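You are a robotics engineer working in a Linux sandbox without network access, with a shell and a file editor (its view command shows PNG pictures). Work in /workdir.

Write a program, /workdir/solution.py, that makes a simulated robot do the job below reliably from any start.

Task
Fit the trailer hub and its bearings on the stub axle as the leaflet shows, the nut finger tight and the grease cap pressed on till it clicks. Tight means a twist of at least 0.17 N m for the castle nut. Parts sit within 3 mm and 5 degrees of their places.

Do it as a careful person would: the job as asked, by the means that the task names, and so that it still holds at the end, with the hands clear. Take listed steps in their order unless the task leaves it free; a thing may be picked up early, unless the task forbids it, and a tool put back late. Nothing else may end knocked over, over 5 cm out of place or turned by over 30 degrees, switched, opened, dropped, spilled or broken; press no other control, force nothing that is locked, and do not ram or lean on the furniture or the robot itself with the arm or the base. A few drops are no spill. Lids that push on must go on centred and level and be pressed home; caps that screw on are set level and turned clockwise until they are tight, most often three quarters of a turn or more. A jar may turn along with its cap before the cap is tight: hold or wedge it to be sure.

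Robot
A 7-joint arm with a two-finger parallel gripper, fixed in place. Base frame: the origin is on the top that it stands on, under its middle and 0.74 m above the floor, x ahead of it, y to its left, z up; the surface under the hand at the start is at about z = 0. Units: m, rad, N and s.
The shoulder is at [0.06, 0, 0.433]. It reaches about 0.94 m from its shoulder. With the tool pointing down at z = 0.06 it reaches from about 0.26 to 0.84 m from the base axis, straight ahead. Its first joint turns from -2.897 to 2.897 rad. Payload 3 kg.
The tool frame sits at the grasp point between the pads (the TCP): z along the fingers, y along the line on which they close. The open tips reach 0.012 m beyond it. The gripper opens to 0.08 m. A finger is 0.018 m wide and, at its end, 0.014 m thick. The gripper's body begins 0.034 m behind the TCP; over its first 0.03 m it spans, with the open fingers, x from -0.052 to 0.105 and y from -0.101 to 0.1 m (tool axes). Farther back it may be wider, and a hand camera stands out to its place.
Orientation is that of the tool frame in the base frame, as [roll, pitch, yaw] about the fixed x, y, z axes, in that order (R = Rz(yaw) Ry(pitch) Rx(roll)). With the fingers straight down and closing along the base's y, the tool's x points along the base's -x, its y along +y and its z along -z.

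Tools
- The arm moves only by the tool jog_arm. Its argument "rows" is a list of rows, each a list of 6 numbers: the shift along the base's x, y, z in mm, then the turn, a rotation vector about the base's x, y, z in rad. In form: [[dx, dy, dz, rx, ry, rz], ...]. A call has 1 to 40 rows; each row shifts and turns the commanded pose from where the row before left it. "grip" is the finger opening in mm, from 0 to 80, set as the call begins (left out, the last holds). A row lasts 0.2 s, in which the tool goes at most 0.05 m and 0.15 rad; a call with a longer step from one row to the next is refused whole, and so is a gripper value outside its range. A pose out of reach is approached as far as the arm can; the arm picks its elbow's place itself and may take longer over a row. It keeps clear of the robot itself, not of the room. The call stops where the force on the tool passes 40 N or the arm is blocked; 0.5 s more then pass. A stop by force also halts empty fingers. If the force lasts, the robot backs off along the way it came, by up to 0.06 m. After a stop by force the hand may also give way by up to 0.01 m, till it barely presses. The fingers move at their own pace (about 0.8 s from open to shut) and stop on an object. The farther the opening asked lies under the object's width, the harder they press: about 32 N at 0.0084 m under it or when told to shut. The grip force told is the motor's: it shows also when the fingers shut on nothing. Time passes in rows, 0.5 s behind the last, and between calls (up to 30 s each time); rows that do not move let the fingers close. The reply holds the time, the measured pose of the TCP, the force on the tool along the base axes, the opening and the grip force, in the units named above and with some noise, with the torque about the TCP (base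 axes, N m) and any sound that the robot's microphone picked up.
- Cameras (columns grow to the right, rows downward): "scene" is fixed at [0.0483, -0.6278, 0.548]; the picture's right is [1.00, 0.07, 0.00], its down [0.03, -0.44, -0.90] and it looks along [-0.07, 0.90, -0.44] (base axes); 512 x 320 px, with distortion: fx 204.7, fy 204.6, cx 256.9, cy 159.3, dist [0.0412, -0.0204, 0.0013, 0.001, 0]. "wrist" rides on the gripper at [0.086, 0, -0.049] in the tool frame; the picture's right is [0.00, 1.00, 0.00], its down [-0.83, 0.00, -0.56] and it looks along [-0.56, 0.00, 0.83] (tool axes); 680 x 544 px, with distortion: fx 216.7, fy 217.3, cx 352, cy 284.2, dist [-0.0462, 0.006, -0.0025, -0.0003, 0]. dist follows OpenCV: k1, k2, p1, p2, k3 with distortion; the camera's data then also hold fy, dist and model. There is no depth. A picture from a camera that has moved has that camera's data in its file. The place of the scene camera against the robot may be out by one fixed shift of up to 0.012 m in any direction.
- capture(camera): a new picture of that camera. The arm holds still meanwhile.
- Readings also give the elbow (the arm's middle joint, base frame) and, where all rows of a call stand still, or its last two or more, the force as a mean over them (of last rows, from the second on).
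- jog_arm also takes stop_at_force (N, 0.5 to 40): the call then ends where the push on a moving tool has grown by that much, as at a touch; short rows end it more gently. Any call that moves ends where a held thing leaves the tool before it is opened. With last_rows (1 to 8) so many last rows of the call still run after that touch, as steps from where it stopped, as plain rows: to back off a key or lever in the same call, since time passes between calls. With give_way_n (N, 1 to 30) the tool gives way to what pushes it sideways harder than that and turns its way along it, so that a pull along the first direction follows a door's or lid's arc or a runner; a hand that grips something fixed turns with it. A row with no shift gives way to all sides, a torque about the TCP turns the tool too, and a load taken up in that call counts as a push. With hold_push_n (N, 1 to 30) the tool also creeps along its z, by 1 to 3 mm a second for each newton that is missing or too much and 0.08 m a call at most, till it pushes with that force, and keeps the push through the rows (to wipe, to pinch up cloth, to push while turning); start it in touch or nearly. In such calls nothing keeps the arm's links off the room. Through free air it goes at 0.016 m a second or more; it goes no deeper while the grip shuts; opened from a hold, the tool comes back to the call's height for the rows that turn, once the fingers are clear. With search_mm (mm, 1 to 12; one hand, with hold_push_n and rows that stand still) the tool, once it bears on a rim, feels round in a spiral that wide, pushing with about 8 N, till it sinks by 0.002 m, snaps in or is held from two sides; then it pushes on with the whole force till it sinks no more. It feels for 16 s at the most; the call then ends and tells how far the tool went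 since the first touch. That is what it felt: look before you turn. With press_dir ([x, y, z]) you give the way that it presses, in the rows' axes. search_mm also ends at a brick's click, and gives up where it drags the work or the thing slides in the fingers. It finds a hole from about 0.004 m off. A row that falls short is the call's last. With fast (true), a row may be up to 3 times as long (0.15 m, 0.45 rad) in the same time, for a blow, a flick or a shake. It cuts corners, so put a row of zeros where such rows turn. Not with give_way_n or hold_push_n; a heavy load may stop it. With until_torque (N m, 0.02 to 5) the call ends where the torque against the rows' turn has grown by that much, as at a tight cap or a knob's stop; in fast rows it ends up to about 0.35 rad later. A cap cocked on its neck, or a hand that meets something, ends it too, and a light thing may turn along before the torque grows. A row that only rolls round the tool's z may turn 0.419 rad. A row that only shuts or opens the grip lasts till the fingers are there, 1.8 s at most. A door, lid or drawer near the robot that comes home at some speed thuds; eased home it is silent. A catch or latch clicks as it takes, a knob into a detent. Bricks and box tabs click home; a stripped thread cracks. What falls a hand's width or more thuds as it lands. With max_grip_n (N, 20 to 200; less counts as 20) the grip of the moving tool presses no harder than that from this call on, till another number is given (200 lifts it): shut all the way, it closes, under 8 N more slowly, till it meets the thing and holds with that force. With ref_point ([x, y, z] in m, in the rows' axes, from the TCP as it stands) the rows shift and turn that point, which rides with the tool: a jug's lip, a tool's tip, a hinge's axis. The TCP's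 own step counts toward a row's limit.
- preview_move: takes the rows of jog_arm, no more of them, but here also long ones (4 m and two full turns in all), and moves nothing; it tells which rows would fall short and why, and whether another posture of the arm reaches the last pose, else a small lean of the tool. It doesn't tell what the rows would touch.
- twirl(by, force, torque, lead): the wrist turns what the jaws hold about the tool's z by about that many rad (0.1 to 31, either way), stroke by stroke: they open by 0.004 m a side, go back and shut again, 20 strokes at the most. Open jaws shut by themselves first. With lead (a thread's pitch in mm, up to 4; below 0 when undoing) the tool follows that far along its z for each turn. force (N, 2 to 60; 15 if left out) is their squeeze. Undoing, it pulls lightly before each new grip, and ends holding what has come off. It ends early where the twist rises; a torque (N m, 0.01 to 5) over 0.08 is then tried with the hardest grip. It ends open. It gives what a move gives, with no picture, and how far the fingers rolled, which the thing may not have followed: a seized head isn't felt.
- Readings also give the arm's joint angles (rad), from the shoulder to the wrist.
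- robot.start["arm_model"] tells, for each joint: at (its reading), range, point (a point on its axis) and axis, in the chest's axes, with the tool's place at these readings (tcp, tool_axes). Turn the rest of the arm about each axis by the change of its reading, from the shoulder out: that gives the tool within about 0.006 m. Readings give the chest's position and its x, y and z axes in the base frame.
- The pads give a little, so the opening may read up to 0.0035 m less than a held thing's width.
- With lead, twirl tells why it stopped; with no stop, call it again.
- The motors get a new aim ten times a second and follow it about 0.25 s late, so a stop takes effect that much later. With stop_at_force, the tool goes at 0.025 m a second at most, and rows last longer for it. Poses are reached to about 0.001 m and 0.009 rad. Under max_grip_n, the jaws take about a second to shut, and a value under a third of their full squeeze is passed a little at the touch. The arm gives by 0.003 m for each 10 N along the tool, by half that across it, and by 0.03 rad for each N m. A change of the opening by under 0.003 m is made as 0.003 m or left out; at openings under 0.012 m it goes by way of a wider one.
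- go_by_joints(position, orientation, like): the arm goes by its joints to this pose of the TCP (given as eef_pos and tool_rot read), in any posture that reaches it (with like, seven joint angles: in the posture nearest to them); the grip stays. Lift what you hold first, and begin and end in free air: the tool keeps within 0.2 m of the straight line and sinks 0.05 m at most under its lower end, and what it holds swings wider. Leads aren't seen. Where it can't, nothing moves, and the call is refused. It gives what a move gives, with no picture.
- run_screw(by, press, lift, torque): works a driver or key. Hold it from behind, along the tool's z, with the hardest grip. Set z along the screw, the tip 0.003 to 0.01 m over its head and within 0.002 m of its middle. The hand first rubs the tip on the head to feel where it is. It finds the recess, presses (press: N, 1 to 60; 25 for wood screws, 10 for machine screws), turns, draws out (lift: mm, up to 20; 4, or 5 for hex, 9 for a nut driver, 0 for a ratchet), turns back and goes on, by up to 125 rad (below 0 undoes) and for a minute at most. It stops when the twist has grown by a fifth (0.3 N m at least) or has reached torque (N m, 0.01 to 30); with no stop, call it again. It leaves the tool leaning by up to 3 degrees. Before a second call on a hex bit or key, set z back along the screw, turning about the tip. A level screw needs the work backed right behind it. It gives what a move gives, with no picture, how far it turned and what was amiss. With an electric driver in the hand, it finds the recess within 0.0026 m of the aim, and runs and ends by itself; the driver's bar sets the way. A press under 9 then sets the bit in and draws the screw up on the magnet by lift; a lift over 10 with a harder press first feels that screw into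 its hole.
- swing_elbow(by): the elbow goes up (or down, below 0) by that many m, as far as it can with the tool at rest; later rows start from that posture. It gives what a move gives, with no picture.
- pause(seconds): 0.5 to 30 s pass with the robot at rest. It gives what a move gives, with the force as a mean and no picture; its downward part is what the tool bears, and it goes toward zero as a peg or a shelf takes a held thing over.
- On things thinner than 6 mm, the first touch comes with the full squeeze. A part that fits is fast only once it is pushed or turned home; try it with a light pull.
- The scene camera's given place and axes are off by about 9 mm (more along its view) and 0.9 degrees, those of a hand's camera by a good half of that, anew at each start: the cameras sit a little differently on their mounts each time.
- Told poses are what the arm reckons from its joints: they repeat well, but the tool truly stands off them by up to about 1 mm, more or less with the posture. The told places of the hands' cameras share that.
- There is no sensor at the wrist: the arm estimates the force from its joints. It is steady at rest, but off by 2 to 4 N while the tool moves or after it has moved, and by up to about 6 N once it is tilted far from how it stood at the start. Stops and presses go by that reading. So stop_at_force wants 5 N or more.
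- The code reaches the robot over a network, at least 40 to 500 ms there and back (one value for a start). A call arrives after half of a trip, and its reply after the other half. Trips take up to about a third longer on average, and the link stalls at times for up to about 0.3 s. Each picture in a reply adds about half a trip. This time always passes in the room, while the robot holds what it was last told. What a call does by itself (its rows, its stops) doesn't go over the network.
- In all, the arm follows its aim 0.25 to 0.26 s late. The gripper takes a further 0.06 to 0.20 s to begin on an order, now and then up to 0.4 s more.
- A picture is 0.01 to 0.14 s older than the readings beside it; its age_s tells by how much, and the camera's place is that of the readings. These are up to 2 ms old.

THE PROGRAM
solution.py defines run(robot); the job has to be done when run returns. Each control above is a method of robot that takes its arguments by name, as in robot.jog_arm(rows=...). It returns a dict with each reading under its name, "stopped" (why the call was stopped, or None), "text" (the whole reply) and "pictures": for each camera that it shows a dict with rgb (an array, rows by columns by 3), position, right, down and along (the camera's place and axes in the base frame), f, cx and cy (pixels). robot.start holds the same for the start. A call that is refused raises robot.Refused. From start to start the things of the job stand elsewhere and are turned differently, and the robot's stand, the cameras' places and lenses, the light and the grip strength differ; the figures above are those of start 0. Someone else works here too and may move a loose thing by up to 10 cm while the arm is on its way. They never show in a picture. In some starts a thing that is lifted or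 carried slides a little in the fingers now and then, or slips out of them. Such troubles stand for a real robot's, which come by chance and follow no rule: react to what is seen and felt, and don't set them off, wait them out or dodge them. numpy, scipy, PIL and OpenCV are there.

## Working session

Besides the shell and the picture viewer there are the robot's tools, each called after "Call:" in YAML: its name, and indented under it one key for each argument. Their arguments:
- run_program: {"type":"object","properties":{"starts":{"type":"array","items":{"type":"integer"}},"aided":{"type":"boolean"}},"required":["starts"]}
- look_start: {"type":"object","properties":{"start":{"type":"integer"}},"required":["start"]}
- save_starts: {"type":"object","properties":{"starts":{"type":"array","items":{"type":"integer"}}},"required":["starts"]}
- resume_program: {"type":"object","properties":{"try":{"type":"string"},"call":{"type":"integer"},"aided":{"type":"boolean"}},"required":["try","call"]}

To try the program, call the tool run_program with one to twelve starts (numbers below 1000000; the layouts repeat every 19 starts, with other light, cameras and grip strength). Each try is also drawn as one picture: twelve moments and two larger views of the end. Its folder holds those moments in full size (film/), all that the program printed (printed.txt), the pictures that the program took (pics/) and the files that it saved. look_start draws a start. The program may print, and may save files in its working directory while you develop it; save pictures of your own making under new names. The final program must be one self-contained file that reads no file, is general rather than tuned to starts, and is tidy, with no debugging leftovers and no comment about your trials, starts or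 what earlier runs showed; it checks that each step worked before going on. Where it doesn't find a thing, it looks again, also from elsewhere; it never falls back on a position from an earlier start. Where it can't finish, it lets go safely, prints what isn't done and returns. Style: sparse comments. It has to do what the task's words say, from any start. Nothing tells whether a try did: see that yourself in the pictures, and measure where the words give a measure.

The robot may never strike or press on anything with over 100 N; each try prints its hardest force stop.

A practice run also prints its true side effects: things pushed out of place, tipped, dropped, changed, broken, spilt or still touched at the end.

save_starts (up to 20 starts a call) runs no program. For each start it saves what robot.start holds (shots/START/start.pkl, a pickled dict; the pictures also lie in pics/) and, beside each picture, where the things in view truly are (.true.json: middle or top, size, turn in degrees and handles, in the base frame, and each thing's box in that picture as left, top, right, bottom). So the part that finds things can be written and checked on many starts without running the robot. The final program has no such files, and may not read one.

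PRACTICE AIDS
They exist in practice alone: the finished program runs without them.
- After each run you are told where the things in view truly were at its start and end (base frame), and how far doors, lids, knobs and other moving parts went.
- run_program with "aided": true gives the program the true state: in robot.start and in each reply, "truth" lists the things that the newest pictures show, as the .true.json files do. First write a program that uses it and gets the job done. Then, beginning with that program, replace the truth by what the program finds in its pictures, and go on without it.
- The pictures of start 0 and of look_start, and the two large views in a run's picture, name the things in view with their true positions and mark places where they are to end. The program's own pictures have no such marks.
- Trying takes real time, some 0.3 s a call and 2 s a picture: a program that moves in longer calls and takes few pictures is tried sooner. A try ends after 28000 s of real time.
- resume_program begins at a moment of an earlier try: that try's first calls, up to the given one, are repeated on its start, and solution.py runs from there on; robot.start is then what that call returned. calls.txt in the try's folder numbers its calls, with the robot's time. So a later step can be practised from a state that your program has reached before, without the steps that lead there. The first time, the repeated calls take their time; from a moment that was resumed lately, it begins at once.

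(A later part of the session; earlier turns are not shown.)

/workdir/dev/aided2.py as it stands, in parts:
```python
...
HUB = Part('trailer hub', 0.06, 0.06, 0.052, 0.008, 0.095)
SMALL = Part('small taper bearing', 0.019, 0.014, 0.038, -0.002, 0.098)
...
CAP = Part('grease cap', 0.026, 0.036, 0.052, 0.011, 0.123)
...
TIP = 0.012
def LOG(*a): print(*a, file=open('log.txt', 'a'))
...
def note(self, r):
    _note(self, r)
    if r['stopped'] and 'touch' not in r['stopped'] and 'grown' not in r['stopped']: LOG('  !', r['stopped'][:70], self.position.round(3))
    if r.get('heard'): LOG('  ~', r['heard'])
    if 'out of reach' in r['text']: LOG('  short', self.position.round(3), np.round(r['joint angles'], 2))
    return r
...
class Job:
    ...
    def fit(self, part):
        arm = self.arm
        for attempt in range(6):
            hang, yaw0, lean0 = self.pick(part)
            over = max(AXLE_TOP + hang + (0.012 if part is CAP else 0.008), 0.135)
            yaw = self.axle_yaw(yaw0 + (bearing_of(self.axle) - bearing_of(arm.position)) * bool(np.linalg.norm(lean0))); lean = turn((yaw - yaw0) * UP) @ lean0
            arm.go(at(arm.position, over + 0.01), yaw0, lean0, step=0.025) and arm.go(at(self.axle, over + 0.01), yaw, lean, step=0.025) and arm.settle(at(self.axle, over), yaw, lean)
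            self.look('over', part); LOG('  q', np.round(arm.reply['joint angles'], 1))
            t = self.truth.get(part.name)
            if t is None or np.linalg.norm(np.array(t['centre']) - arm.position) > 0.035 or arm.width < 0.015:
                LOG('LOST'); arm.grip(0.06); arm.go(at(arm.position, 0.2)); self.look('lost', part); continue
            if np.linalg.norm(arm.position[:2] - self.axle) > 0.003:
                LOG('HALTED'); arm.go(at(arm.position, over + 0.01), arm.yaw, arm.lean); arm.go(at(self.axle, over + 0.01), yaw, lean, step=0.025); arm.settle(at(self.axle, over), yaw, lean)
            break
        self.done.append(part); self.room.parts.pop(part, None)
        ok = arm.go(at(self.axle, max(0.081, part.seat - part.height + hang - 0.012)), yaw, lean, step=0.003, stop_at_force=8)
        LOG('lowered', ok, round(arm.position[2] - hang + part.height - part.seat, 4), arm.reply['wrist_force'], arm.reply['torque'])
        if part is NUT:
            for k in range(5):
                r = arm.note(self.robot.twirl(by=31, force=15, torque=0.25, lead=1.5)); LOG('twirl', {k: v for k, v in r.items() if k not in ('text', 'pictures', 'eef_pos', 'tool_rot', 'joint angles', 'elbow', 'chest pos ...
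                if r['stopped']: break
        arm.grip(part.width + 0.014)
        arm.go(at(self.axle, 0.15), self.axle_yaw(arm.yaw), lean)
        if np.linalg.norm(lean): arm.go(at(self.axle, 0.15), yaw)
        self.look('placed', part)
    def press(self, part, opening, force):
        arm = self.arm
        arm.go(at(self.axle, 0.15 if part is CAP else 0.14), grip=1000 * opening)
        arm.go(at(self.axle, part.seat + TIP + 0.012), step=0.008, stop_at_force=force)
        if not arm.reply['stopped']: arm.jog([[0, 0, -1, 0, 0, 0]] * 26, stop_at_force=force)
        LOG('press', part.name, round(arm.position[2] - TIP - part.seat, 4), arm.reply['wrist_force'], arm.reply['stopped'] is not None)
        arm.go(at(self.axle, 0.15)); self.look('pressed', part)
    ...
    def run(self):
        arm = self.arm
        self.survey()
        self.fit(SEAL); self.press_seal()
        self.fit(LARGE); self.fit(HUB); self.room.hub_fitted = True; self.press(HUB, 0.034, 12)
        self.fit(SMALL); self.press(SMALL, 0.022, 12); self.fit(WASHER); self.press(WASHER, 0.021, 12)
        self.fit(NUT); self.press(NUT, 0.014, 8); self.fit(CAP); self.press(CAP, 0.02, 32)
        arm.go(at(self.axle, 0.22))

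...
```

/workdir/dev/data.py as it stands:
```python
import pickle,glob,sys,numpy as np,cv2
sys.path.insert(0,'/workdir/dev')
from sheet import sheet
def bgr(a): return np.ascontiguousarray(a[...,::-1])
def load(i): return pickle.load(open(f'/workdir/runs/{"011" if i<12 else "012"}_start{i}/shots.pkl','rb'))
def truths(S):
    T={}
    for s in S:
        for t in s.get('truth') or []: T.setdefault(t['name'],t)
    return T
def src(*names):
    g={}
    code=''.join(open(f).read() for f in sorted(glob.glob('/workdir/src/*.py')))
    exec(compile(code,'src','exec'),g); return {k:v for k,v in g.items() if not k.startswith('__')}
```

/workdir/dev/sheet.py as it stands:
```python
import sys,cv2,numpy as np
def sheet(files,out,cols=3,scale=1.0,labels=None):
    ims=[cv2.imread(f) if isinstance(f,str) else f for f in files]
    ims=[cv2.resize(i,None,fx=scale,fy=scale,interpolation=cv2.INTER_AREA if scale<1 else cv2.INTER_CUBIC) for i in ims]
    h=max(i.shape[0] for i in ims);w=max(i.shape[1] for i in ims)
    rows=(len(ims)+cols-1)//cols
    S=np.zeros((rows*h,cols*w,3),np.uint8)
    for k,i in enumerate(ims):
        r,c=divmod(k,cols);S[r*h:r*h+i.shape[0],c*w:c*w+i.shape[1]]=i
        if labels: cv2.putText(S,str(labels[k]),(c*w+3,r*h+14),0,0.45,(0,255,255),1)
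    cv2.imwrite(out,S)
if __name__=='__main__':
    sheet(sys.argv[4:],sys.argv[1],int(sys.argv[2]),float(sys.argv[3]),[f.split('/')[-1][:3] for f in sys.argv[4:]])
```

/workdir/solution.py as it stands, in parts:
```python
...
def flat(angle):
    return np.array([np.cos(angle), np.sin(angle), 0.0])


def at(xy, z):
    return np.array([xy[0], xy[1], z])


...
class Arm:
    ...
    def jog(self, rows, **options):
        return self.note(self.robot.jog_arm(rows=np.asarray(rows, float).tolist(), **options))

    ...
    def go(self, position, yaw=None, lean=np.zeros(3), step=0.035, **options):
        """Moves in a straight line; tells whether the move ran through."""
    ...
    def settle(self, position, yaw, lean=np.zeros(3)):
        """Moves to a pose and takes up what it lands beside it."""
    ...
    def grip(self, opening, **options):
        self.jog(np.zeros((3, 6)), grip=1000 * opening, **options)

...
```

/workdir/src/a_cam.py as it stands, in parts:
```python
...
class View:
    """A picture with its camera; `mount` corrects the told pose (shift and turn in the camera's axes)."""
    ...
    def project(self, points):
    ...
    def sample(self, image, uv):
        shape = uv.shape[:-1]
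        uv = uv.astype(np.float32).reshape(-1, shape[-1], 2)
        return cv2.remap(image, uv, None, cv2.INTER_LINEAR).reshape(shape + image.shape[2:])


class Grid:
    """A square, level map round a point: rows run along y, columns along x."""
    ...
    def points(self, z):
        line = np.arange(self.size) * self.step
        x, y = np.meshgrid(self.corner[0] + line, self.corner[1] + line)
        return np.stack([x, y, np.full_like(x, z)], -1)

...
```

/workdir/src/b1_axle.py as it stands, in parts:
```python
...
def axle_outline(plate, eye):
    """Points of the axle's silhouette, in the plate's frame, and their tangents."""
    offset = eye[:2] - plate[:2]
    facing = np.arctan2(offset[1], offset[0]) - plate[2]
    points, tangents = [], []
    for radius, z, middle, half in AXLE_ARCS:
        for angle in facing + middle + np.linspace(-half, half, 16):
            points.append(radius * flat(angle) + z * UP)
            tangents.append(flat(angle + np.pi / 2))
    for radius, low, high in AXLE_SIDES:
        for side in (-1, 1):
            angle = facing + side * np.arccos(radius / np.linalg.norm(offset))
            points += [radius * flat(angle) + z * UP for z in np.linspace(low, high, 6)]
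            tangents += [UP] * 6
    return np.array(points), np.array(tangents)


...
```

Call:
resume_program:
  try: "016_start24"
  call: 125
  aided: true

```text
start 24: the program ran to its end; ended at 212 s after 16 calls; force stops 0; side effects: none; picture: runs/017_start24/film.png
truly, at the start (base frame, m): hub oil seal middle [0.415, 0.355, 0.005], turned 108.0 degrees; large taper bearing middle [0.634, 0.252, 0.008], turned 124.0 degrees; trailer hub middle [0.254, -0.073, 0.03], turned -108.0 degrees; small taper bearing middle [0.384, 0.238, 0.007], turned -163.0 degrees; thrust washer middle [0.6, 0.175, 0.018], turned -135.0 degrees; castle nut middle [0.443, -0.03, 0.008], turned -67.0 degrees; grease cap middle [0.52, 0.126, 0.018], turned 150.0 degrees; hub leaflet middle [0.598, -0.133, 0.133], turned -149.0 degrees
truly, at the end (base frame, m): trailer hub middle [0.414, 0.082, 0.065], turned -78.0 degrees; small taper bearing middle [0.414, 0.082, 0.091], turned -163.0 degrees; thrust washer middle [0.6, 0.175, 0.018], turned -135.0 degrees; castle nut middle [0.443, -0.03, 0.008], turned -67.0 degrees; grease cap middle [0.52, 0.126, 0.018], turned 150.0 degrees; hub leaflet middle [0.598, -0.133, 0.133], turned -149.0 degrees
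[('trail', [0.414, 0.082, 0.065], [0.035, 0.095], 0), ('small', [0.414, 0.081, 0.095], [0.088, 0.102], 0)]
5 [0.4132 0.0818 0.1141] [-1.5, -0.8, 4.2] None None [('trail', [0.414, 0.082, 0.065], [0.035, 0.095], 0), ('small', [0.414, 0.081, 0.095], [0.088, 0.102], 0)]
10 [0.4132 0.0818 0.1141] [-3.0, -1.3, 10.0] None None [('trail', [0.414, 0.082, 0.065], [0.035, 0.095], 0), ('small', [0.414, 0.081, 0.095], [0.088, 0.102], 0)]
15 [0.413  0.082  0.1134] [-4.1, -1.5, 14.7] None None [('trail', [0.414, 0.082, 0.065], [0.035, 0.095], 0), ('small', [0.414, 0.081, 0.094], [0.087, 0.101], 0)]
20 [0.4133 0.0821 0.1107] [-5.4, -1.6, 18.0] None None [('trail', [0.414, 0.082, 0.065], [0.035, 0.095], 0), ('small', [0.414, 0.081, 0.092], [0.085, 0.099], 0)]
25 [0.4133 0.0823 0.1101] [-6.6, -2.6, 24.8] None None [('trail', [0.414, 0.082, 0.065], [0.035, 0.095], 0), ('small', [0.414, 0.082, 0.091], [0.084, 0.098], 0)]
30 [0.4133 0.0823 0.1101] [-8.3, -2.7, 30.3] None None [('trail', [0.414, 0.082, 0.065], [0.035, 0.095], 0), ('small', [0.414, 0.082, 0.091], [0.084, 0.098], 0)]
[('trail', [0.414, 0.082, 0.065], [0.035, 0.095], 0), ('small', [0.414, 0.082, 0.091], [0.084, 0.098], 0)]
```

```bash
cd /workdir
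python3 - <<'E'
p='dev/aided2.py'; s=open(p).read()
a=s.index("        arm.go(at(self.axle, part.seat + TIP + 0.012)"); b=s.index("        LOG('press', part.name")
s=s[:a]+'''        arm.go(at(self.axle, part.seat + TIP + 0.011), step=0.005, stop_at_force=8)
        arm.jog(np.zeros((14, 6)), hold_push_n=force)
'''+s[b:]
s=s.replace("self.press(HUB, 0.034, 12)","self.press(HUB, 0.034, 15)").replace("self.press(SMALL, 0.022, 12)","self.press(SMALL, 0.022, 30)").replace("self.press(CAP, 0.02, 32)","self.press(CAP, 0.02, 30)")
s=s.replace("'touch' not in r['stopped'] and 'grown' not in r['stopped']","'as much as was ask' not in r['stopped'] and 'twist' not in r['stopped']").replace("r['stopped'][:70]","r['stopped'][:150]")
a=s.index("LOG('twirl'"); b=s.index("\n",a)
s=s[:a]+"LOG('twirl', r['stopped'] and r['stopped'][:40], r['fingers rolled'], r['strokes'], round(arm.position[2], 4))"+s[b:]
open(p,'w').write(s)
p='src/b1_axle.py'; s=open(p).read()
s=s.replace("np.arccos(radius / np.linalg.norm(offset))","np.arccos(min(1, radius / np.linalg.norm(offset)))")
open(p,'w').write(s)
E
cat src/*.py dev/aided2.py > solution.py; python3 -c "import solution"
```

```text
(no output)
```

Call:
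run_program:
  starts: [38,40,41,42,44,46,47,48,49,50,51,52]
  aided: true

```text
start 38: the program ran to its end; ended at 489 s after 215 calls; force stops 2, the hardest at 101 N; side effects: none; picture: runs/018_start38/film.png
truly, at the start (base frame, m): hub oil seal middle [0.353, 0.057, 0.005], turned 88.0 degrees; large taper bearing middle [0.541, 0.377, 0.008], turned -127.0 degrees; trailer hub middle [0.313, -0.081, 0.03], turned 121.0 degrees; small taper bearing middle [0.585, 0.269, 0.007], turned -119.0 degrees; thrust washer middle [0.635, 0.211, 0.018], turned -135.0 degrees; castle nut middle [0.442, 0.253, 0.008], turned 60.0 degrees; grease cap middle [0.705, 0.323, 0.018], turned -92.0 degrees; hub leaflet middle [0.693, -0.011, 0.133], turned -131.0 degrees
truly, at the end (base frame, m): trailer hub middle [0.449, 0.117, 0.065], turned 121.0 degrees; grease cap middle [0.45, 0.117, 0.106], turned -92.0 degrees; hub leaflet middle [0.693, -0.011, 0.133], turned -131.0 degrees

start 40: the program ran to its end; ended at 526 s after 216 calls; force stops 0; side effects: none; picture: runs/018_start40/film.png
truly, at the start (base frame, m): hub oil seal middle [0.773, 0.267, 0.005], turned -64.0 degrees; large taper bearing middle [0.464, 0.411, 0.008], turned -132.0 degrees; trailer hub middle [0.375, 0.122, 0.03], turned -67.0 degrees; small taper bearing middle [0.69, 0.223, 0.007], turned 137.0 degrees; thrust washer middle [0.706, 0.352, 0.018], turned -135.0 degrees; castle nut middle [0.553, 0.096, 0.008], turned -63.0 degrees; grease cap middle [0.605, 0.427, 0.018], turned 80.0 degrees; hub leaflet middle [0.675, -0.015, 0.133], turned -135.0 degrees
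truly, at the end (base frame, m): trailer hub middle [0.52, 0.258, 0.065], turned -69.0 degrees; grease cap middle [0.52, 0.258, 0.105], turned 80.0 degrees; hub leaflet middle [0.675, -0.015, 0.133], turned -135.0 degrees

start 41: the program ran to its end; ended at 432 s after 216 calls; force stops 1, the hardest at 43 N; side effects: none; picture: runs/018_start41/film.png
truly, at the start (base frame, m): hub oil seal middle [0.527, -0.042, 0.005], turned 29.0 degrees; large taper bearing middle [0.596, -0.175, 0.008], turned -54.0 degrees; trailer hub middle [0.176, -0.186, 0.03], turned 116.0 degrees; small taper bearing middle [0.459, -0.324, 0.007], turned 56.0 degrees; thrust washer middle [0.548, -0.25, 0.018], turned 180.0 degrees; castle nut middle [0.454, -0.216, 0.008], turned -142.0 degrees; grease cap middle [0.469, -0.135, 0.018], turned 132.0 degrees; hub leaflet middle [0.309, -0.478, 0.133], turned 176.0 degrees
truly, at the end (base frame, m): trailer hub middle [0.35, -0.185, 0.065], turned 141.0 degrees; grease cap middle [0.35, -0.185, 0.105], turned 112.0 degrees; hub leaflet middle [0.309, -0.478, 0.133], turned 176.0 degrees

start 42: the program ran to its end; ended at 461 s after 200 calls; force stops 2, the hardest at 40 N; side effects: none; picture: runs/018_start42/film.png
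truly, at the start (base frame, m): hub oil seal middle [0.386, -0.047, 0.005], turned -132.0 degrees; large taper bearing middle [0.546, 0.001, 0.008], turned -116.0 degrees; trailer hub middle [0.231, -0.213, 0.03], turned -130.0 degrees; small taper bearing middle [0.381, -0.309, 0.007], turned 23.0 degrees; thrust washer middle [0.548, -0.25, 0.018], turned 180.0 degrees; castle nut middle [0.508, -0.201, 0.008], turned 67.0 degrees; grease cap middle [0.489, -0.321, 0.018], turned 0.0 degrees
truly, at the end (base frame, m): trailer hub middle [0.351, -0.185, 0.065], turned -130.0 degrees; grease cap middle [0.351, -0.185, 0.105], turned 0.0 degrees; hub leaflet middle [0.258, -0.514, 0.133], turned -178.0 degrees

start 44: the program ran to its end; ended at 466 s after 204 calls; force stops 1, the hardest at 52 N; side effects: none; picture: runs/018_start44/film.png
truly, at the start (base frame, m): hub oil seal middle [0.121, 0.547, 0.005], turned 43.0 degrees; large taper bearing middle [0.392, 0.505, 0.008], turned 22.0 degrees; trailer hub middle [0.337, 0.185, 0.03], turned 99.0 degrees; small taper bearing middle [0.215, 0.54, 0.007], turned -124.0 degrees; thrust washer middle [0.3, 0.548, 0.018], turned -90.0 degrees; castle nut middle [0.065, 0.397, 0.008], turned -76.0 degrees; grease cap middle [0.327, 0.315, 0.018], turned -110.0 degrees
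truly, at the end (base frame, m): trailer hub middle [0.235, 0.35, 0.065], turned 98.0 degrees; grease cap middle [0.235, 0.35, 0.105], turned -97.0 degrees; hub leaflet middle [0.572, 0.373, 0.133], turned -88.0 degrees

start 46: the program ran to its end; ended at 456 s after 219 calls; force stops 2, the hardest at 40 N; side effects: none; picture: runs/018_start46/film.png
truly, at the start (base frame, m): hub oil seal middle [0.685, 0.333, 0.005], turned -144.0 degrees; large taper bearing middle [0.461, 0.283, 0.008], turned 19.0 degrees; trailer hub middle [0.311, -0.015, 0.03], turned -153.0 degrees; small taper bearing middle [0.655, 0.128, 0.007], turned 73.0 degrees; thrust washer middle [0.67, 0.246, 0.018], turned -135.0 degrees; castle nut middle [0.431, 0.055, 0.008], turned -34.0 degrees; grease cap middle [0.36, 0.237, 0.018], turned -171.0 degrees; hub leaflet middle [0.742, -0.039, 0.133], turned -135.0 degrees
truly, at the end (base frame, m): trailer hub middle [0.484, 0.152, 0.065], turned -130.0 degrees; grease cap middle [0.484, 0.152, 0.105], turned -171.0 degrees; hub leaflet middle [0.742, -0.039, 0.133], turned -135.0 degrees

start 47: the program ran to its end; ended at 431 s after 210 calls; force stops 2, the hardest at 40 N; side effects: none; picture: runs/018_start47/film.png
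truly, at the start (base frame, m): hub oil seal middle [0.116, 0.497, 0.005], turned 35.0 degrees; large taper bearing middle [0.185, 0.609, 0.008], turned 179.0 degrees; trailer hub middle [0.261, 0.152, 0.03], turned 78.0 degrees; small taper bearing middle [0.241, 0.5, 0.007], turned 103.0 degrees; thrust washer middle [0.3, 0.548, 0.018], turned -90.0 degrees; castle nut middle [0.387, 0.566, 0.008], turned -126.0 degrees; grease cap middle [0.379, 0.299, 0.018], turned -163.0 degrees; hub leaflet middle [0.539, 0.44, 0.133], turned -89.0 degrees; maxi fuse middle [0.295, -0.199, 0.025], turned -90.0 degrees
truly, at the end (base frame, m): trailer hub middle [0.235, 0.35, 0.065], turned 104.0 degrees; grease cap middle [0.235, 0.35, 0.105], turned -164.0 degrees; hub leaflet middle [0.539, 0.44, 0.133], turned -89.0 degrees

start 48: the program ran to its end; ended at 437 s after 193 calls; force stops 1, the hardest at 65 N; side effects: none; picture: runs/018_start48/film.png
truly, at the start (base frame, m): hub oil seal middle [0.52, 0.326, 0.005], turned -131.0 degrees; large taper bearing middle [0.632, 0.36, 0.008], turned 50.0 degrees; trailer hub middle [0.289, 0.239, 0.03], turned 31.0 degrees; small taper bearing middle [0.349, 0.394, 0.007], turned 154.0 degrees; thrust washer middle [0.635, 0.281, 0.018], turned -135.0 degrees; castle nut middle [0.411, 0.044, 0.008], turned 113.0 degrees; grease cap middle [0.462, -0.066, 0.018], turned -135.0 degrees
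truly, at the end (base frame, m): trailer hub middle [0.449, 0.188, 0.065], turned 31.0 degrees; grease cap middle [0.449, 0.188, 0.105], turned -135.0 degrees; hub leaflet middle [0.742, 0.075, 0.133], turned -134.0 degrees

start 49: the program ran to its end; ended at 419 s after 232 calls; force stops 0; side effects: none; picture: runs/018_start49/film.png
truly, at the start (base frame, m): hub oil seal middle [0.211, 0.448, 0.005], turned 135.0 degrees; large taper bearing middle [0.098, 0.497, 0.008], turned -97.0 degrees; trailer hub middle [0.329, 0.215, 0.03], turned 98.0 degrees; small taper bearing middle [0.216, 0.593, 0.007], turned 96.0 degrees; thrust washer middle [0.3, 0.548, 0.018], turned -90.0 degrees; castle nut middle [0.137, 0.637, 0.008], turned -158.0 degrees; grease cap middle [0.411, 0.401, 0.018], turned -101.0 degrees
truly, at the end (base frame, m): trailer hub middle [0.235, 0.35, 0.065], turned 102.0 degrees; grease cap middle [0.235, 0.35, 0.105], turned -95.0 degrees; hub leaflet middle [0.57, 0.281, 0.133], turned -89.0 degrees

start 50: the program ran to its end; ended at 487 s after 216 calls; force stops 0; side effects: none; picture: runs/018_start50/film.png
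truly, at the start (base frame, m): hub oil seal middle [0.689, 0.19, 0.005], turned -42.0 degrees; large taper bearing middle [0.615, 0.094, 0.008], turned 54.0 degrees; trailer hub middle [0.393, 0.308, 0.03], turned -51.0 degrees; small taper bearing middle [0.575, 0.342, 0.007], turned -76.0 degrees; thrust washer middle [0.706, 0.281, 0.018], turned -135.0 degrees; castle nut middle [0.557, 0.056, 0.008], turned -145.0 degrees; grease cap middle [0.427, 0.08, 0.018], turned 109.0 degrees
truly, at the end (base frame, m): trailer hub middle [0.52, 0.187, 0.065], turned -51.0 degrees; grease cap middle [0.52, 0.187, 0.105], turned 109.0 degrees; hub leaflet middle [0.709, -0.052, 0.133], turned -134.0 degrees

start 51: the program ran to its end; ended at 451 s after 208 calls; force stops 0; side effects: none; picture: runs/018_start51/film.png
truly, at the start (base frame, m): hub oil seal middle [0.301, 0.628, 0.005], turned -65.0 degrees; large taper bearing middle [0.161, 0.678, 0.008], turned 170.0 degrees; trailer hub middle [0.17, 0.32, 0.03], turned 148.0 degrees; small taper bearing middle [0.16, 0.601, 0.007], turned 8.0 degrees; thrust washer middle [0.25, 0.698, 0.018], turned -90.0 degrees; castle nut middle [0.123, 0.778, 0.008], turned 164.0 degrees; grease cap middle [0.085, 0.557, 0.018], turned 25.0 degrees; hub leaflet middle [0.478, 0.548, 0.133], turned -91.0 degrees
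truly, at the end (base frame, m): trailer hub middle [0.185, 0.5, 0.065], turned 148.0 degrees; grease cap middle [0.185, 0.5, 0.105], turned 14.0 degrees; hub leaflet middle [0.478, 0.548, 0.133], turned -91.0 degrees

start 52: the program ran to its end; ended at 461 s after 217 calls; force stops 0; side effects: none; picture: runs/018_start52/film.png
truly, at the start (base frame, m): hub oil seal middle [0.102, 0.347, 0.005], turned -17.0 degrees; large taper bearing middle [0.419, 0.548, 0.008], turned 43.0 degrees; trailer hub middle [0.23, 0.154, 0.03], turned 143.0 degrees; small taper bearing middle [0.275, 0.477, 0.007], turned 30.0 degrees; thrust washer middle [0.3, 0.548, 0.018], turned -90.0 degrees; castle nut middle [0.353, 0.601, 0.008], turned -168.0 degrees; grease cap middle [0.186, 0.612, 0.018], turned 151.0 degrees
truly, at the end (base frame, m): trailer hub middle [0.234, 0.35, 0.065], turned 163.0 degrees; grease cap middle [0.234, 0.35, 0.105], turned 150.0 degrees; hub leaflet middle [0.503, 0.232, 0.133], turned -83.0 degrees
```

```bash
cd /workdir; for d in runs/018_*; do echo "== $d"; awk '/^plan/{p=$2" "$3} /^press|^lowered|^placed|^over|^lifted/{l=$1} /  !|LOST|MOVED|HALTED|touch|short|TROUBLE|thud|crack/{print p" | after "l" | "$0}' $d/log.txt | sed 's/stopped in row/row/; s/the force on the tool passed its limit/F/' | cut -c1-190; done
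```

```text
== runs/018_start38
trailer hub | after placed |   ! row 3: F at 84 N (the readings are from after the stop); the commanded pose is now the measured one [ 0.313 -0.082  0.052]
small taper | after placed |   ! row 6: F at 101 N (the readings are from after the stop); the commanded pose is now the measured one [0.45  0.116 0.11 ]
== runs/018_start40
castle nut | after pressed | MOVED late [0.553 0.096] [0.481 0.145]
== runs/018_start41
small taper | after placed |   ! row 4: F at 43 N (the readings are from after the stop); the commanded pose is now the measured one [ 0.35  -0.185  0.11 ]
castle nut | after pressed | touch [0.0007 0.0001 0.0052] [0.0, 0.0, 2.0]
== runs/018_start42
trailer hub | after placed |   ! row 4: F at 40 N (the readings are from after the stop); the commanded pose is now the measured one [ 0.349 -0.184  0.107]
castle nut | after pressed | touch [-0.0007  0.0003  0.0053] [1.3, -0.1, 0.0]
grease cap | after placed |   ! row 4: F at 40 N (the readings are from after the stop); the commanded pose is now the measured one [ 0.349 -0.184  0.136]
== runs/018_start44
hub oil | after  | MOVED late [0.121 0.547] [0.03  0.546]
small taper | after placed |   ! row 4: F at 52 N (the readings are from after the stop); the commanded pose is now the measured one [0.234 0.35  0.11 ]
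castle nut | after pressed | touch [-0.0005  0.0009 -0.0005] [0.2, 1.3, -0.2]
== runs/018_start46
hub oil | after lifted |   ! row 2: the held thing left the tool; the commanded pose is now the measured one [0.684 0.333 0.082]
hub oil | after over | HALTED
trailer hub | after placed |   ! row 4: F at 40 N (the readings are from after the stop); the commanded pose is now the measured one [0.484 0.151 0.107]
small taper | after pressed | MOVED late [0.655 0.128] [0.634 0.187]
castle nut | after placed |   ! row 5: F at 40 N (the readings are from after the stop); the commanded pose is now the measured one [0.485 0.152 0.129]
== runs/018_start47
small taper | after over |   ! row 12: F at 40 N (the readings are from after the stop); the commanded pose is now the measured one [0.235 0.349 0.107]
grease cap | after placed |   ! row 4: F at 40 N (the readings are from after the stop); the commanded pose is now the measured one [0.236 0.349 0.136]
== runs/018_start48
trailer hub | after press |   ! row 1: F at 65 N (the readings are from after the stop); the commanded pose is now the measured one [0.447 0.187 0.107]
== runs/018_start49
small taper | after pressed |   ! row 4: the held thing left the tool; the commanded pose is now the measured one [0.216 0.593 0.056]
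small taper | after over | LOST
castle nut | after lifted |   ! row 6: the held thing left the tool; the commanded pose is now the measured one [0.18  0.512 0.144]
castle nut | after lifted |   ~ thud
castle nut | after over | LOST
== runs/018_start50
== runs/018_start51
== runs/018_start52
large taper | after pressed |   ! row 4: the held thing left the tool; the commanded pose is now the measured one [0.419 0.548 0.053]
large taper | after over | LOST
```

```bash
cd /workdir; sed -n 16,40p runs/018_start38/log.txt | cut -c1-130; grep -h "^press \(trail\|small\|thrust\|castle\|grease\)" runs/018_*/log.txt | awk '{print $2,$(NF-4)}' | sort | awk '{a[$1]=a[$1]" "$2} END{for(k in a)print k,a[k]}'; grep -c snap runs/018_*/log.txt | tr '\n' ' '; echo; grep -B1 -A12 "left the tool" runs/018_start46/log.txt | cut -c1-130;  grep -A4 "LOST" runs/018_start{49,52}/log.txt | cut -c1-130
```

```text
lowered True 0.025 [-1.2, 0.9, -1.3] [0.02, -0.15, 0.08]
placed ([0.048, 0.07], 6) 0.058
plan trailer hub 0 0.113 0.85 0.0
  ! stopped in row 3: the force on the tool passed its limit at 84 N (the readings are from after the stop); the commanded pose is
lifted ([-2.0, 0.0, 23.0], 1) 0.052
over ([-2.0, 0.0, 22.0], 0) 0.052
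  q [ 0.7  0.2 -0.3  2.7  0.2  0.3 -0.4]
lowered False 0.0092 [1.0, -1.3, -5.9] [0.1, 0.06, -0.05]
placed ([0.042, 0.105], 1) 0.066
press trailer hub 0.0027 [-2.3, -1.1, 4.4] False
pressed ([0.035, 0.098], 1) 0.0338
plan small taper bearing 0 0.03 -0.65 0.0
lifted ([0.0, 1.0, 9.0], 0) 0.0362
over ([0.0, 1.0, 9.0], 0) 0.0362
  q [ 0.7  0.3 -0.3  2.7  0.5  0.2  0.1]
lowered False 0.009 [0.0, -0.1, -0.3] [0.0, -0.07, 0.05]
placed ([0.091, 0.105], 1) 0.0522
  ! stopped in row 6: the force on the tool passed its limit at 101 N (the readings are from after the stop); the commanded pose i
press small taper bearing 0.0002 [-1.2, -1.4, 3.3] True
pressed ([0.084, 0.098], 0) 0.0216
plan thrust washer 0 0.03 -1.75 0.0
lifted ([-0.0, -0.0, 8.0], 0) 0.0326
over ([-0.0, -1.0, 8.0], 0) 0.0326
  q [ 1.   0.4 -0.5  2.6  0.8  0.3  1. ]
lowered False 0.0022 [1.4, 0.0, 0.7] [0.07, 0.12, 0.17]
trailer  -0.0001 0.0 0.0001 0.0001 0.0002 0.0003 0.0004 0.0006 0.0006 0.0007 0.0027 0.0058
small  -0.0002 0.0 0.0 0.0 0.0 0.0002 0.0003 0.0003 0.0004 0.0005 0.0052 0.0063
thrust  -0.0001 -0.0001 -0.0002 0.0 0.0 0.0001 0.0002 0.0004 0.0006 0.0006 0.0045 0.0063
grease  -0.0001 0.0 0.0002 0.0002 0.0003 0.0004 0.0005 0.0005 0.0006 0.0007 0.0009 0.0013
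castle  -0.0001 -0.0002 -0.0002 -0.0002 0.0 0.0 0.0001 0.0001 0.0004 0.0004 0.0007 0.0036
runs/018_start38/log.txt:1 runs/018_start40/log.txt:1 runs/018_start41/log.txt:1 runs/018_start42/log.txt:1 runs/018_start44/log.txt:1 runs/018_start46/log.txt:1 runs/018_start47/log.txt:1 runs/018_start48/log.txt:1 runs/018_start49/log.txt:1 runs/018_start50/log.txt:1 runs/018_start51/log.txt:1 runs/018_start52/log.txt:1 
lifted ([1.0, -0.0, 10.0], 1) 0.0413
  ! stopped in row 2: the held thing left the tool; the commanded pose is now the measured one [0.684 0.333 0.082]
over ([1.0, -0.0, 10.0], 1) 0.041
  q [ 0.9  1.1 -0.5  1.4  0.6  0.8  1.4]
HALTED
lowered True 0.0347 [-0.4, 0.6, 0.4] [-0.22, -0.02, -0.09]
placed ([0.039, 0.053], 5) 0.0616
press plan 0 0.038 0.01
  q [ 0.7  0.8 -0.3  1.7  0.2  1.6 -0.2]
pressed True [3.2 1.7 0.1] True
pressed ([0.034, 0.043], 0) 0.0327
plan large taper bearing 0 0.017 0.61 0.0
lifted ([0.0, 0.0, 5.0], 0) 0.0435
over ([1.0, 0.0, 5.0], 1) 0.0435
runs/018_start49/log.txt:LOST
runs/018_start49/log.txt-lost ([0.0, 0.014], 180) 0.0596
runs/018_start49/log.txt-plan small taper bearing 0 0.03 0.66 0.0
runs/018_start49/log.txt-lifted ([-1.0, -0.0, 9.0], 180) 0.0356
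runs/018_start49/log.txt-over ([-0.0, 0.0, 9.0], 179) 0.0356
--
runs/018_start49/log.txt:LOST
runs/018_start49/log.txt-lost ([0.0, 0.015], 0) 0.0599
runs/018_start49/log.txt-plan castle nut 0 0.032 0.58 0.0
runs/018_start49/log.txt-lifted ([-0.0, 0.0, 6.0], 0) 0.0234
runs/018_start49/log.txt-over ([0.0, -0.0, 5.0], 0) 0.0234
--
runs/018_start52/log.txt:LOST
runs/018_start52/log.txt-lost ([0.0, 0.016], 0) 0.0596
runs/018_start52/log.txt-plan large taper bearing 0 0.032 1.43 0.0
runs/018_start52/log.txt-lifted ([-1.0, -0.0, 4.0], 0) 0.0432
runs/018_start52/log.txt-over ([-1.0, 1.0, 4.0], 0) 0.0432
```

```bash
cd /workdir
grep -n "capture" runs/018_start38/calls.txt | sed -n 20,27p
cat > dev/e9.py <<'E'

def run(robot):
    arm = Arm(robot); p0 = arm.position.copy(); yaw = arm.yaw
    def hub():
        r = robot.capture(camera='wrist')
        return [np.array(t['centre']) for t in r['truth'] if 'trailer' in t['name']][0]
    def stop():
        s = arm.reply['stopped']; return s.split('limit at ')[1][:5] if s and 'limit' in s else '-'
    side = flat(yaw + np.pi / 2)
    for mode in ('plain', 'two', 'soft', 'nomax'):
        out = []
        for off in (0, 0.001, -0.001, 0.002, -0.002, 0.003):
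            arm.grip(0.07); c = hub(); arm.settle(at(c, 0.052) + off * side, yaw)
            if mode == 'plain': arm.grip(0, max_grip_n=35); out.append(stop())
            if mode == 'nomax': arm.grip(0, max_grip_n=200); out.append(stop())
            if mode == 'two':
                for w in (0.059, 0.056, 0.053, 0.05, 0): arm.grip(w, max_grip_n=35); out.append(stop())
            if mode == 'soft': arm.grip(0, max_grip_n=20); out.append(stop())
            out.append('(%.0f)' % arm.reply['gripper_force'])
        print(mode, ' '.join(out))
    arm.grip(0.07); c = hub(); arm.go(at(c, 0.09)); arm.grip(0.036)
    for step in (0.4, 1, 2, 3, 5):
        out = []
        for k in range(5):
            arm.settle(at(c, 0.076 + 0.0003 * k), yaw)
            arm.jog([[0, 0, -step, 0, 0, 0]] * min(40, int(16 / step)), stop_at_force=8); out.append(stop() + ' %.4f' % arm.position[2])
        print(step, out)
    for n in (3, 6):
        out = []
        for k in range(5):
            arm.settle(at(c, 0.076 + 0.0003 * k), yaw)
            arm.jog(np.zeros((8, 6)), hold_push_n=n); out.append(stop() + ' %.4f' % arm.position[2])
        print('hold', n, out)
E
cat src/*.py dev/e9.py > solution.py; sed -n 70,82p runs/018_start38/calls.txt
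```

```text
73:73 118.6 s capture
77:77 122.9 s capture
81:81 129.6 s capture
86:86 138.8 s capture
90:90 148.5 s capture
95:95 156.7 s capture
99:99 161.2 s capture
102:102 164.5 s capture
70 115.5 s jog_arm
71 115.8 s preview_move
72 118.3 s jog_arm
73 118.6 s capture
74 120.3 s jog_arm
75 121.5 s jog_arm
76 122.6 s jog_arm
77 122.9 s capture
78 125.4 s jog_arm
79 127.7 s jog_arm
80 129.3 s jog_arm
81 129.6 s capture
82 132.3 s jog_arm
```

Call:
resume_program:
  try: "018_start38"
  call: 78
  aided: true

```text
start 38: the program ran to its end; ended at 541 s after 298 calls; force stops 19, the hardest at 102 N; side effects: wh hub is still touched; picture: runs/019_start38/film.png
truly, at the start (base frame, m): hub oil seal middle [0.353, 0.057, 0.005], turned 88.0 degrees; large taper bearing middle [0.541, 0.377, 0.008], turned -127.0 degrees; trailer hub middle [0.313, -0.081, 0.03], turned 121.0 degrees; small taper bearing middle [0.585, 0.269, 0.007], turned -119.0 degrees; thrust washer middle [0.635, 0.211, 0.018], turned -135.0 degrees; castle nut middle [0.442, 0.253, 0.008], turned 60.0 degrees; grease cap middle [0.705, 0.323, 0.018], turned -92.0 degrees; hub leaflet middle [0.693, -0.011, 0.133], turned -131.0 degrees
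truly, at the end (base frame, m): hub oil seal middle [0.448, 0.116, 0.044], turned 80.0 degrees; large taper bearing middle [0.449, 0.117, 0.059], turned -127.0 degrees; trailer hub middle [0.305, -0.07, 0.03], turned 129.0 degrees; small taper bearing middle [0.585, 0.269, 0.007], turned -119.0 degrees; thrust washer middle [0.635, 0.211, 0.018], turned -135.0 degrees; castle nut middle [0.442, 0.253, 0.008], turned 60.0 degrees; grease cap middle [0.705, 0.323, 0.018], turned -92.0 degrees; maxi fuse middle [0.103, -0.314, 0.025], turned -135.0 degrees; hub leaflet middle [0.693, -0.011, 0.133], turned -131.0 degrees
plain - (32) - (32) - (32) - (32) - (32) 40 N  (32)
two - - - - - (36) - - - 44 N  - (36) - - - - - (36) - - - - - (36) - - - - - (36) - - - - - (36)
soft - (18) - (19) - (18) - (19) - (19) - (19)
nomax - (45) - (45) - (45) 49 N  (45) - (45) - (45)
0.4 ['- 0.0726', '- 0.0727', '- 0.0724', '- 0.0724', '- 0.0722']
1 ['- 0.0725', '- 0.0723', '- 0.0728', '- 0.0725', '- 0.0727']
2 ['- 0.0727', '- 0.0723', '40 N  0.0724', '- 0.0723', '- 0.0726']
3 ['- 0.0722', '41 N  0.0729', '- 0.0724', '- 0.0723', '102 N 0.0724']
5 ['63 N  0.0731', '40 N  0.0726', '- 0.0724', '46 N  0.0730', '40 N  0.0723']
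hold 3 ['42 N  0.0721', '47 N  0.0722', '42 N  0.0719', '40 N  0.0723', '40 N  0.0721']
hold 6 ['59 N  0.0724', '56 N  0.0725', '48 N  0.0722', '66 N  0.0727', '- 0.0719']
```

```bash
cd /workdir
cat > dev/e9.py <<'E'

def run(robot):
    arm = Arm(robot); yaw = arm.yaw; rng = np.random.default_rng(0)
    def hub():
        r = robot.capture(camera='wrist')
        return [np.array(t['centre']) for t in r['truth'] if 'trailer' in t['name']][0]
    def stop():
        s = arm.reply['stopped']; return s.split('limit at ')[1][:3] if s and 'limit' in s else ''
    side = flat(yaw + np.pi / 2); fwd = flat(yaw)
    for mode in ('plain', 'soft', 'near', 'steps'):
        out = []
        for k in range(24):
            arm.grip(0.066, max_grip_n=200)
            if k % 6 == 0: c = hub()
            c = c + side * rng.uniform(0.0005, 0.002) * (-1) ** k
            arm.settle(at(c, 0.052) + fwd * rng.uniform(-0.001, 0.001), yaw); s = ''
            t0 = arm.reply['t']
            if mode == 'plain': arm.grip(0, max_grip_n=35); s += stop()
            if mode == 'soft': arm.grip(0, max_grip_n=20); s += stop(); arm.grip(0, max_grip_n=45); s += stop().replace(' ', 'b')
            if mode == 'near': arm.grip(0.057, max_grip_n=20); s += stop(); arm.grip(0, max_grip_n=20); s += stop(); arm.grip(0, max_grip_n=45); s += stop().replace(' ', 'b')
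            if mode == 'steps':
                for w in (0.0585, 0.055, 0.0515, 0.048): arm.grip(w, max_grip_n=20); s += stop()
                arm.grip(0, max_grip_n=45); s += stop().replace(' ', 'b')
            out.append(s or '-')
        print(mode, ' '.join(out), arm.reply['gripper_force'], arm.reply['t'] - t0)
    arm.grip(0.07); arm.go(at(c, 0.1))
E
cat src/*.py dev/e9.py > solution.py
```

```text
(no output)
```

Call:
resume_program:
  try: "018_start38"
  call: 78
  aided: true

```text
start 38: the program ran to its end; ended at 956 s after 545 calls; force stops 17, the hardest at 86 N; side effects: none; picture: runs/020_start38/film.png
truly, at the start (base frame, m): hub oil seal middle [0.353, 0.057, 0.005], turned 88.0 degrees; large taper bearing middle [0.541, 0.377, 0.008], turned -127.0 degrees; trailer hub middle [0.313, -0.081, 0.03], turned 121.0 degrees; small taper bearing middle [0.585, 0.269, 0.007], turned -119.0 degrees; thrust washer middle [0.635, 0.211, 0.018], turned -135.0 degrees; castle nut middle [0.442, 0.253, 0.008], turned 60.0 degrees; grease cap middle [0.705, 0.323, 0.018], turned -92.0 degrees; hub leaflet middle [0.693, -0.011, 0.133], turned -131.0 degrees
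truly, at the end (base frame, m): hub oil seal middle [0.448, 0.116, 0.044], turned 80.0 degrees; large taper bearing middle [0.449, 0.117, 0.059], turned -127.0 degrees; trailer hub middle [0.317, -0.08, 0.03], turned 136.0 degrees; small taper bearing middle [0.585, 0.269, 0.007], turned -119.0 degrees; thrust washer middle [0.635, 0.211, 0.018], turned -135.0 degrees; castle nut middle [0.442, 0.253, 0.008], turned 60.0 degrees; grease cap middle [0.705, 0.323, 0.018], turned -92.0 degrees; maxi fuse middle [0.103, -0.314, 0.025], turned -135.0 degrees; hub leaflet middle [0.693, -0.011, 0.133], turned -131.0 degrees
plain 70  - - - - - 54  - - - - - - - - - - - - - 59  - - - 31.4 2.0
soft 60b - 50  - - - - - 51b - 42b - - 60b - - - - - - - - - - 44.7 3.7999999999999545
near - - - 44  - - - 40b - - - - - - - - - - - - - - - - 45.1 5.099999999999909
steps - - - 41b - - - - - 50b 60  - - - - - - - - 86b 77b - - - 44.8 7.899999999999977
```

```bash
cd /workdir
cat >> dev/data.py <<'E'
NAMES=['hub oil seal','large taper bearing','trailer hub','small taper bearing','thrust washer','castle nut','grease cap']
def runs(pattern='01[68]_*'):
    for f in sorted(glob.glob(f'/workdir/runs/{pattern}/shots.pkl')):
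        yield f.split('/')[-2], pickle.load(open(f,'rb'))
def truth_of(s,name=None):
    for t in s.get('truth') or []:
        if t['name']==(name or s['part']): return t
E
python3 - <<'E'
import sys; sys.path.insert(0,'dev')
from data import *
g=src(); View,Grid=g['View'],g['Grid']
rows={n:[] for n in NAMES}
for r,S in runs():
    for n in NAMES:
        s=[s for s in S if s['part']==n and s['tag']=='hover'][0]; t=truth_of(s); v=View(s,s['mount'])
        half=0.075 if n=='trailer hub' else 0.033
        G=Grid(t['centre'],half,half/47); rows[n].append(bgr(v.sample(v.rgb,v.project(G.points(t['foot_top_z'][1])))))
sheet([i for n in NAMES for i in rows[n]],'pics/a.png',15)
E
```

```text
(no output)
```

View /workdir/pics/a.png

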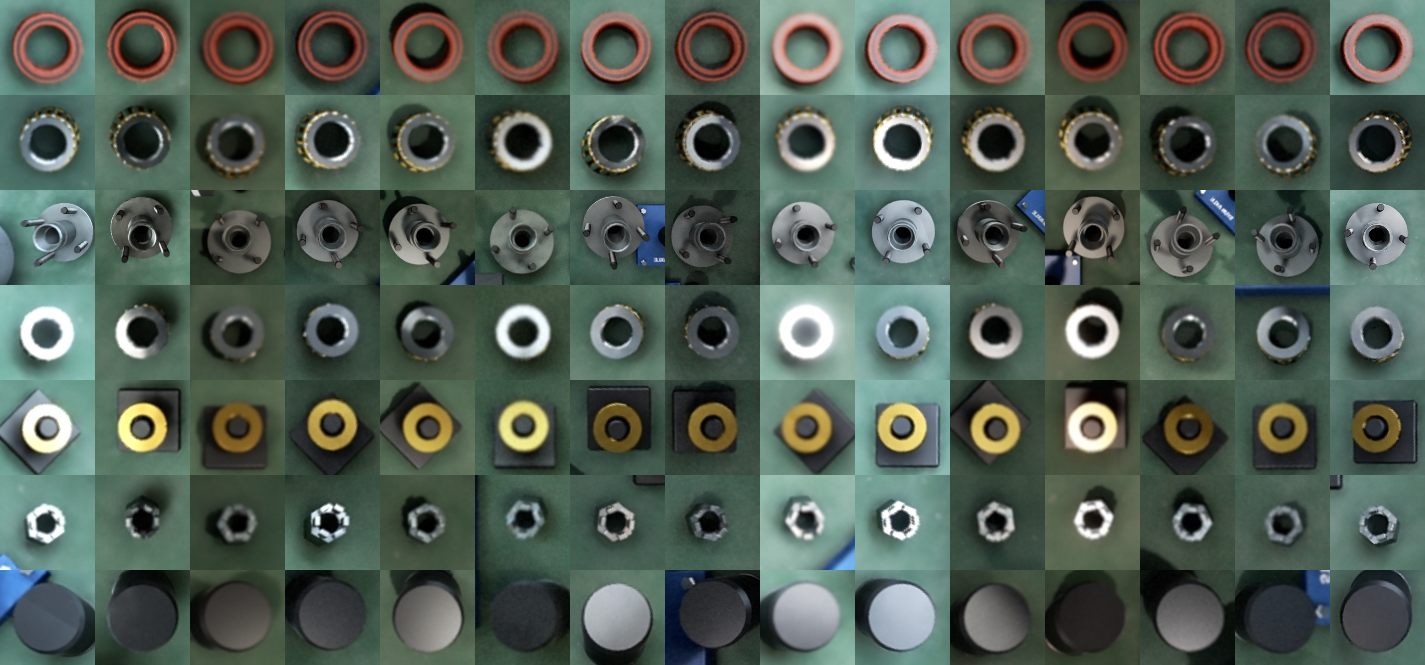

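```bash
cd /workdir; python3 - <<'E'
import sys; sys.path.insert(0,'dev')
from data import *
g=src(); View=g['View']
ims=[]
for r,tags in (('018_start52',('close','lifted')),('018_start47',('close',))):
  S=pickle.load(open(f'runs/{r}/shots.pkl','rb'))
  for tag in tags:
    for n in (NAMES[0],NAMES[1],NAMES[3],NAMES[5],NAMES[2]):
        s=[s for s in S if s['part']==n and s['tag']==tag][-1]; t=truth_of(s)
        v=View(s,s['mount']); uv=v.project(np.array([t['centre']]))[0]
        d=np.linalg.norm(v.eye-t['centre']); h=int(217*(max(t['size'])*0.5+0.006)/d*1.15)
        im=cv2.getRectSubPix(bgr(s['rgb']),(2*h,2*h),tuple(map(float,uv)))
        im=(255*(im/255.)**0.7).astype(np.uint8)
        ims.append(cv2.resize(im,(300,300),interpolation=cv2.INTER_CUBIC))
sheet(ims,'pics/a.png',5)
E
```

```text
(no output)
```

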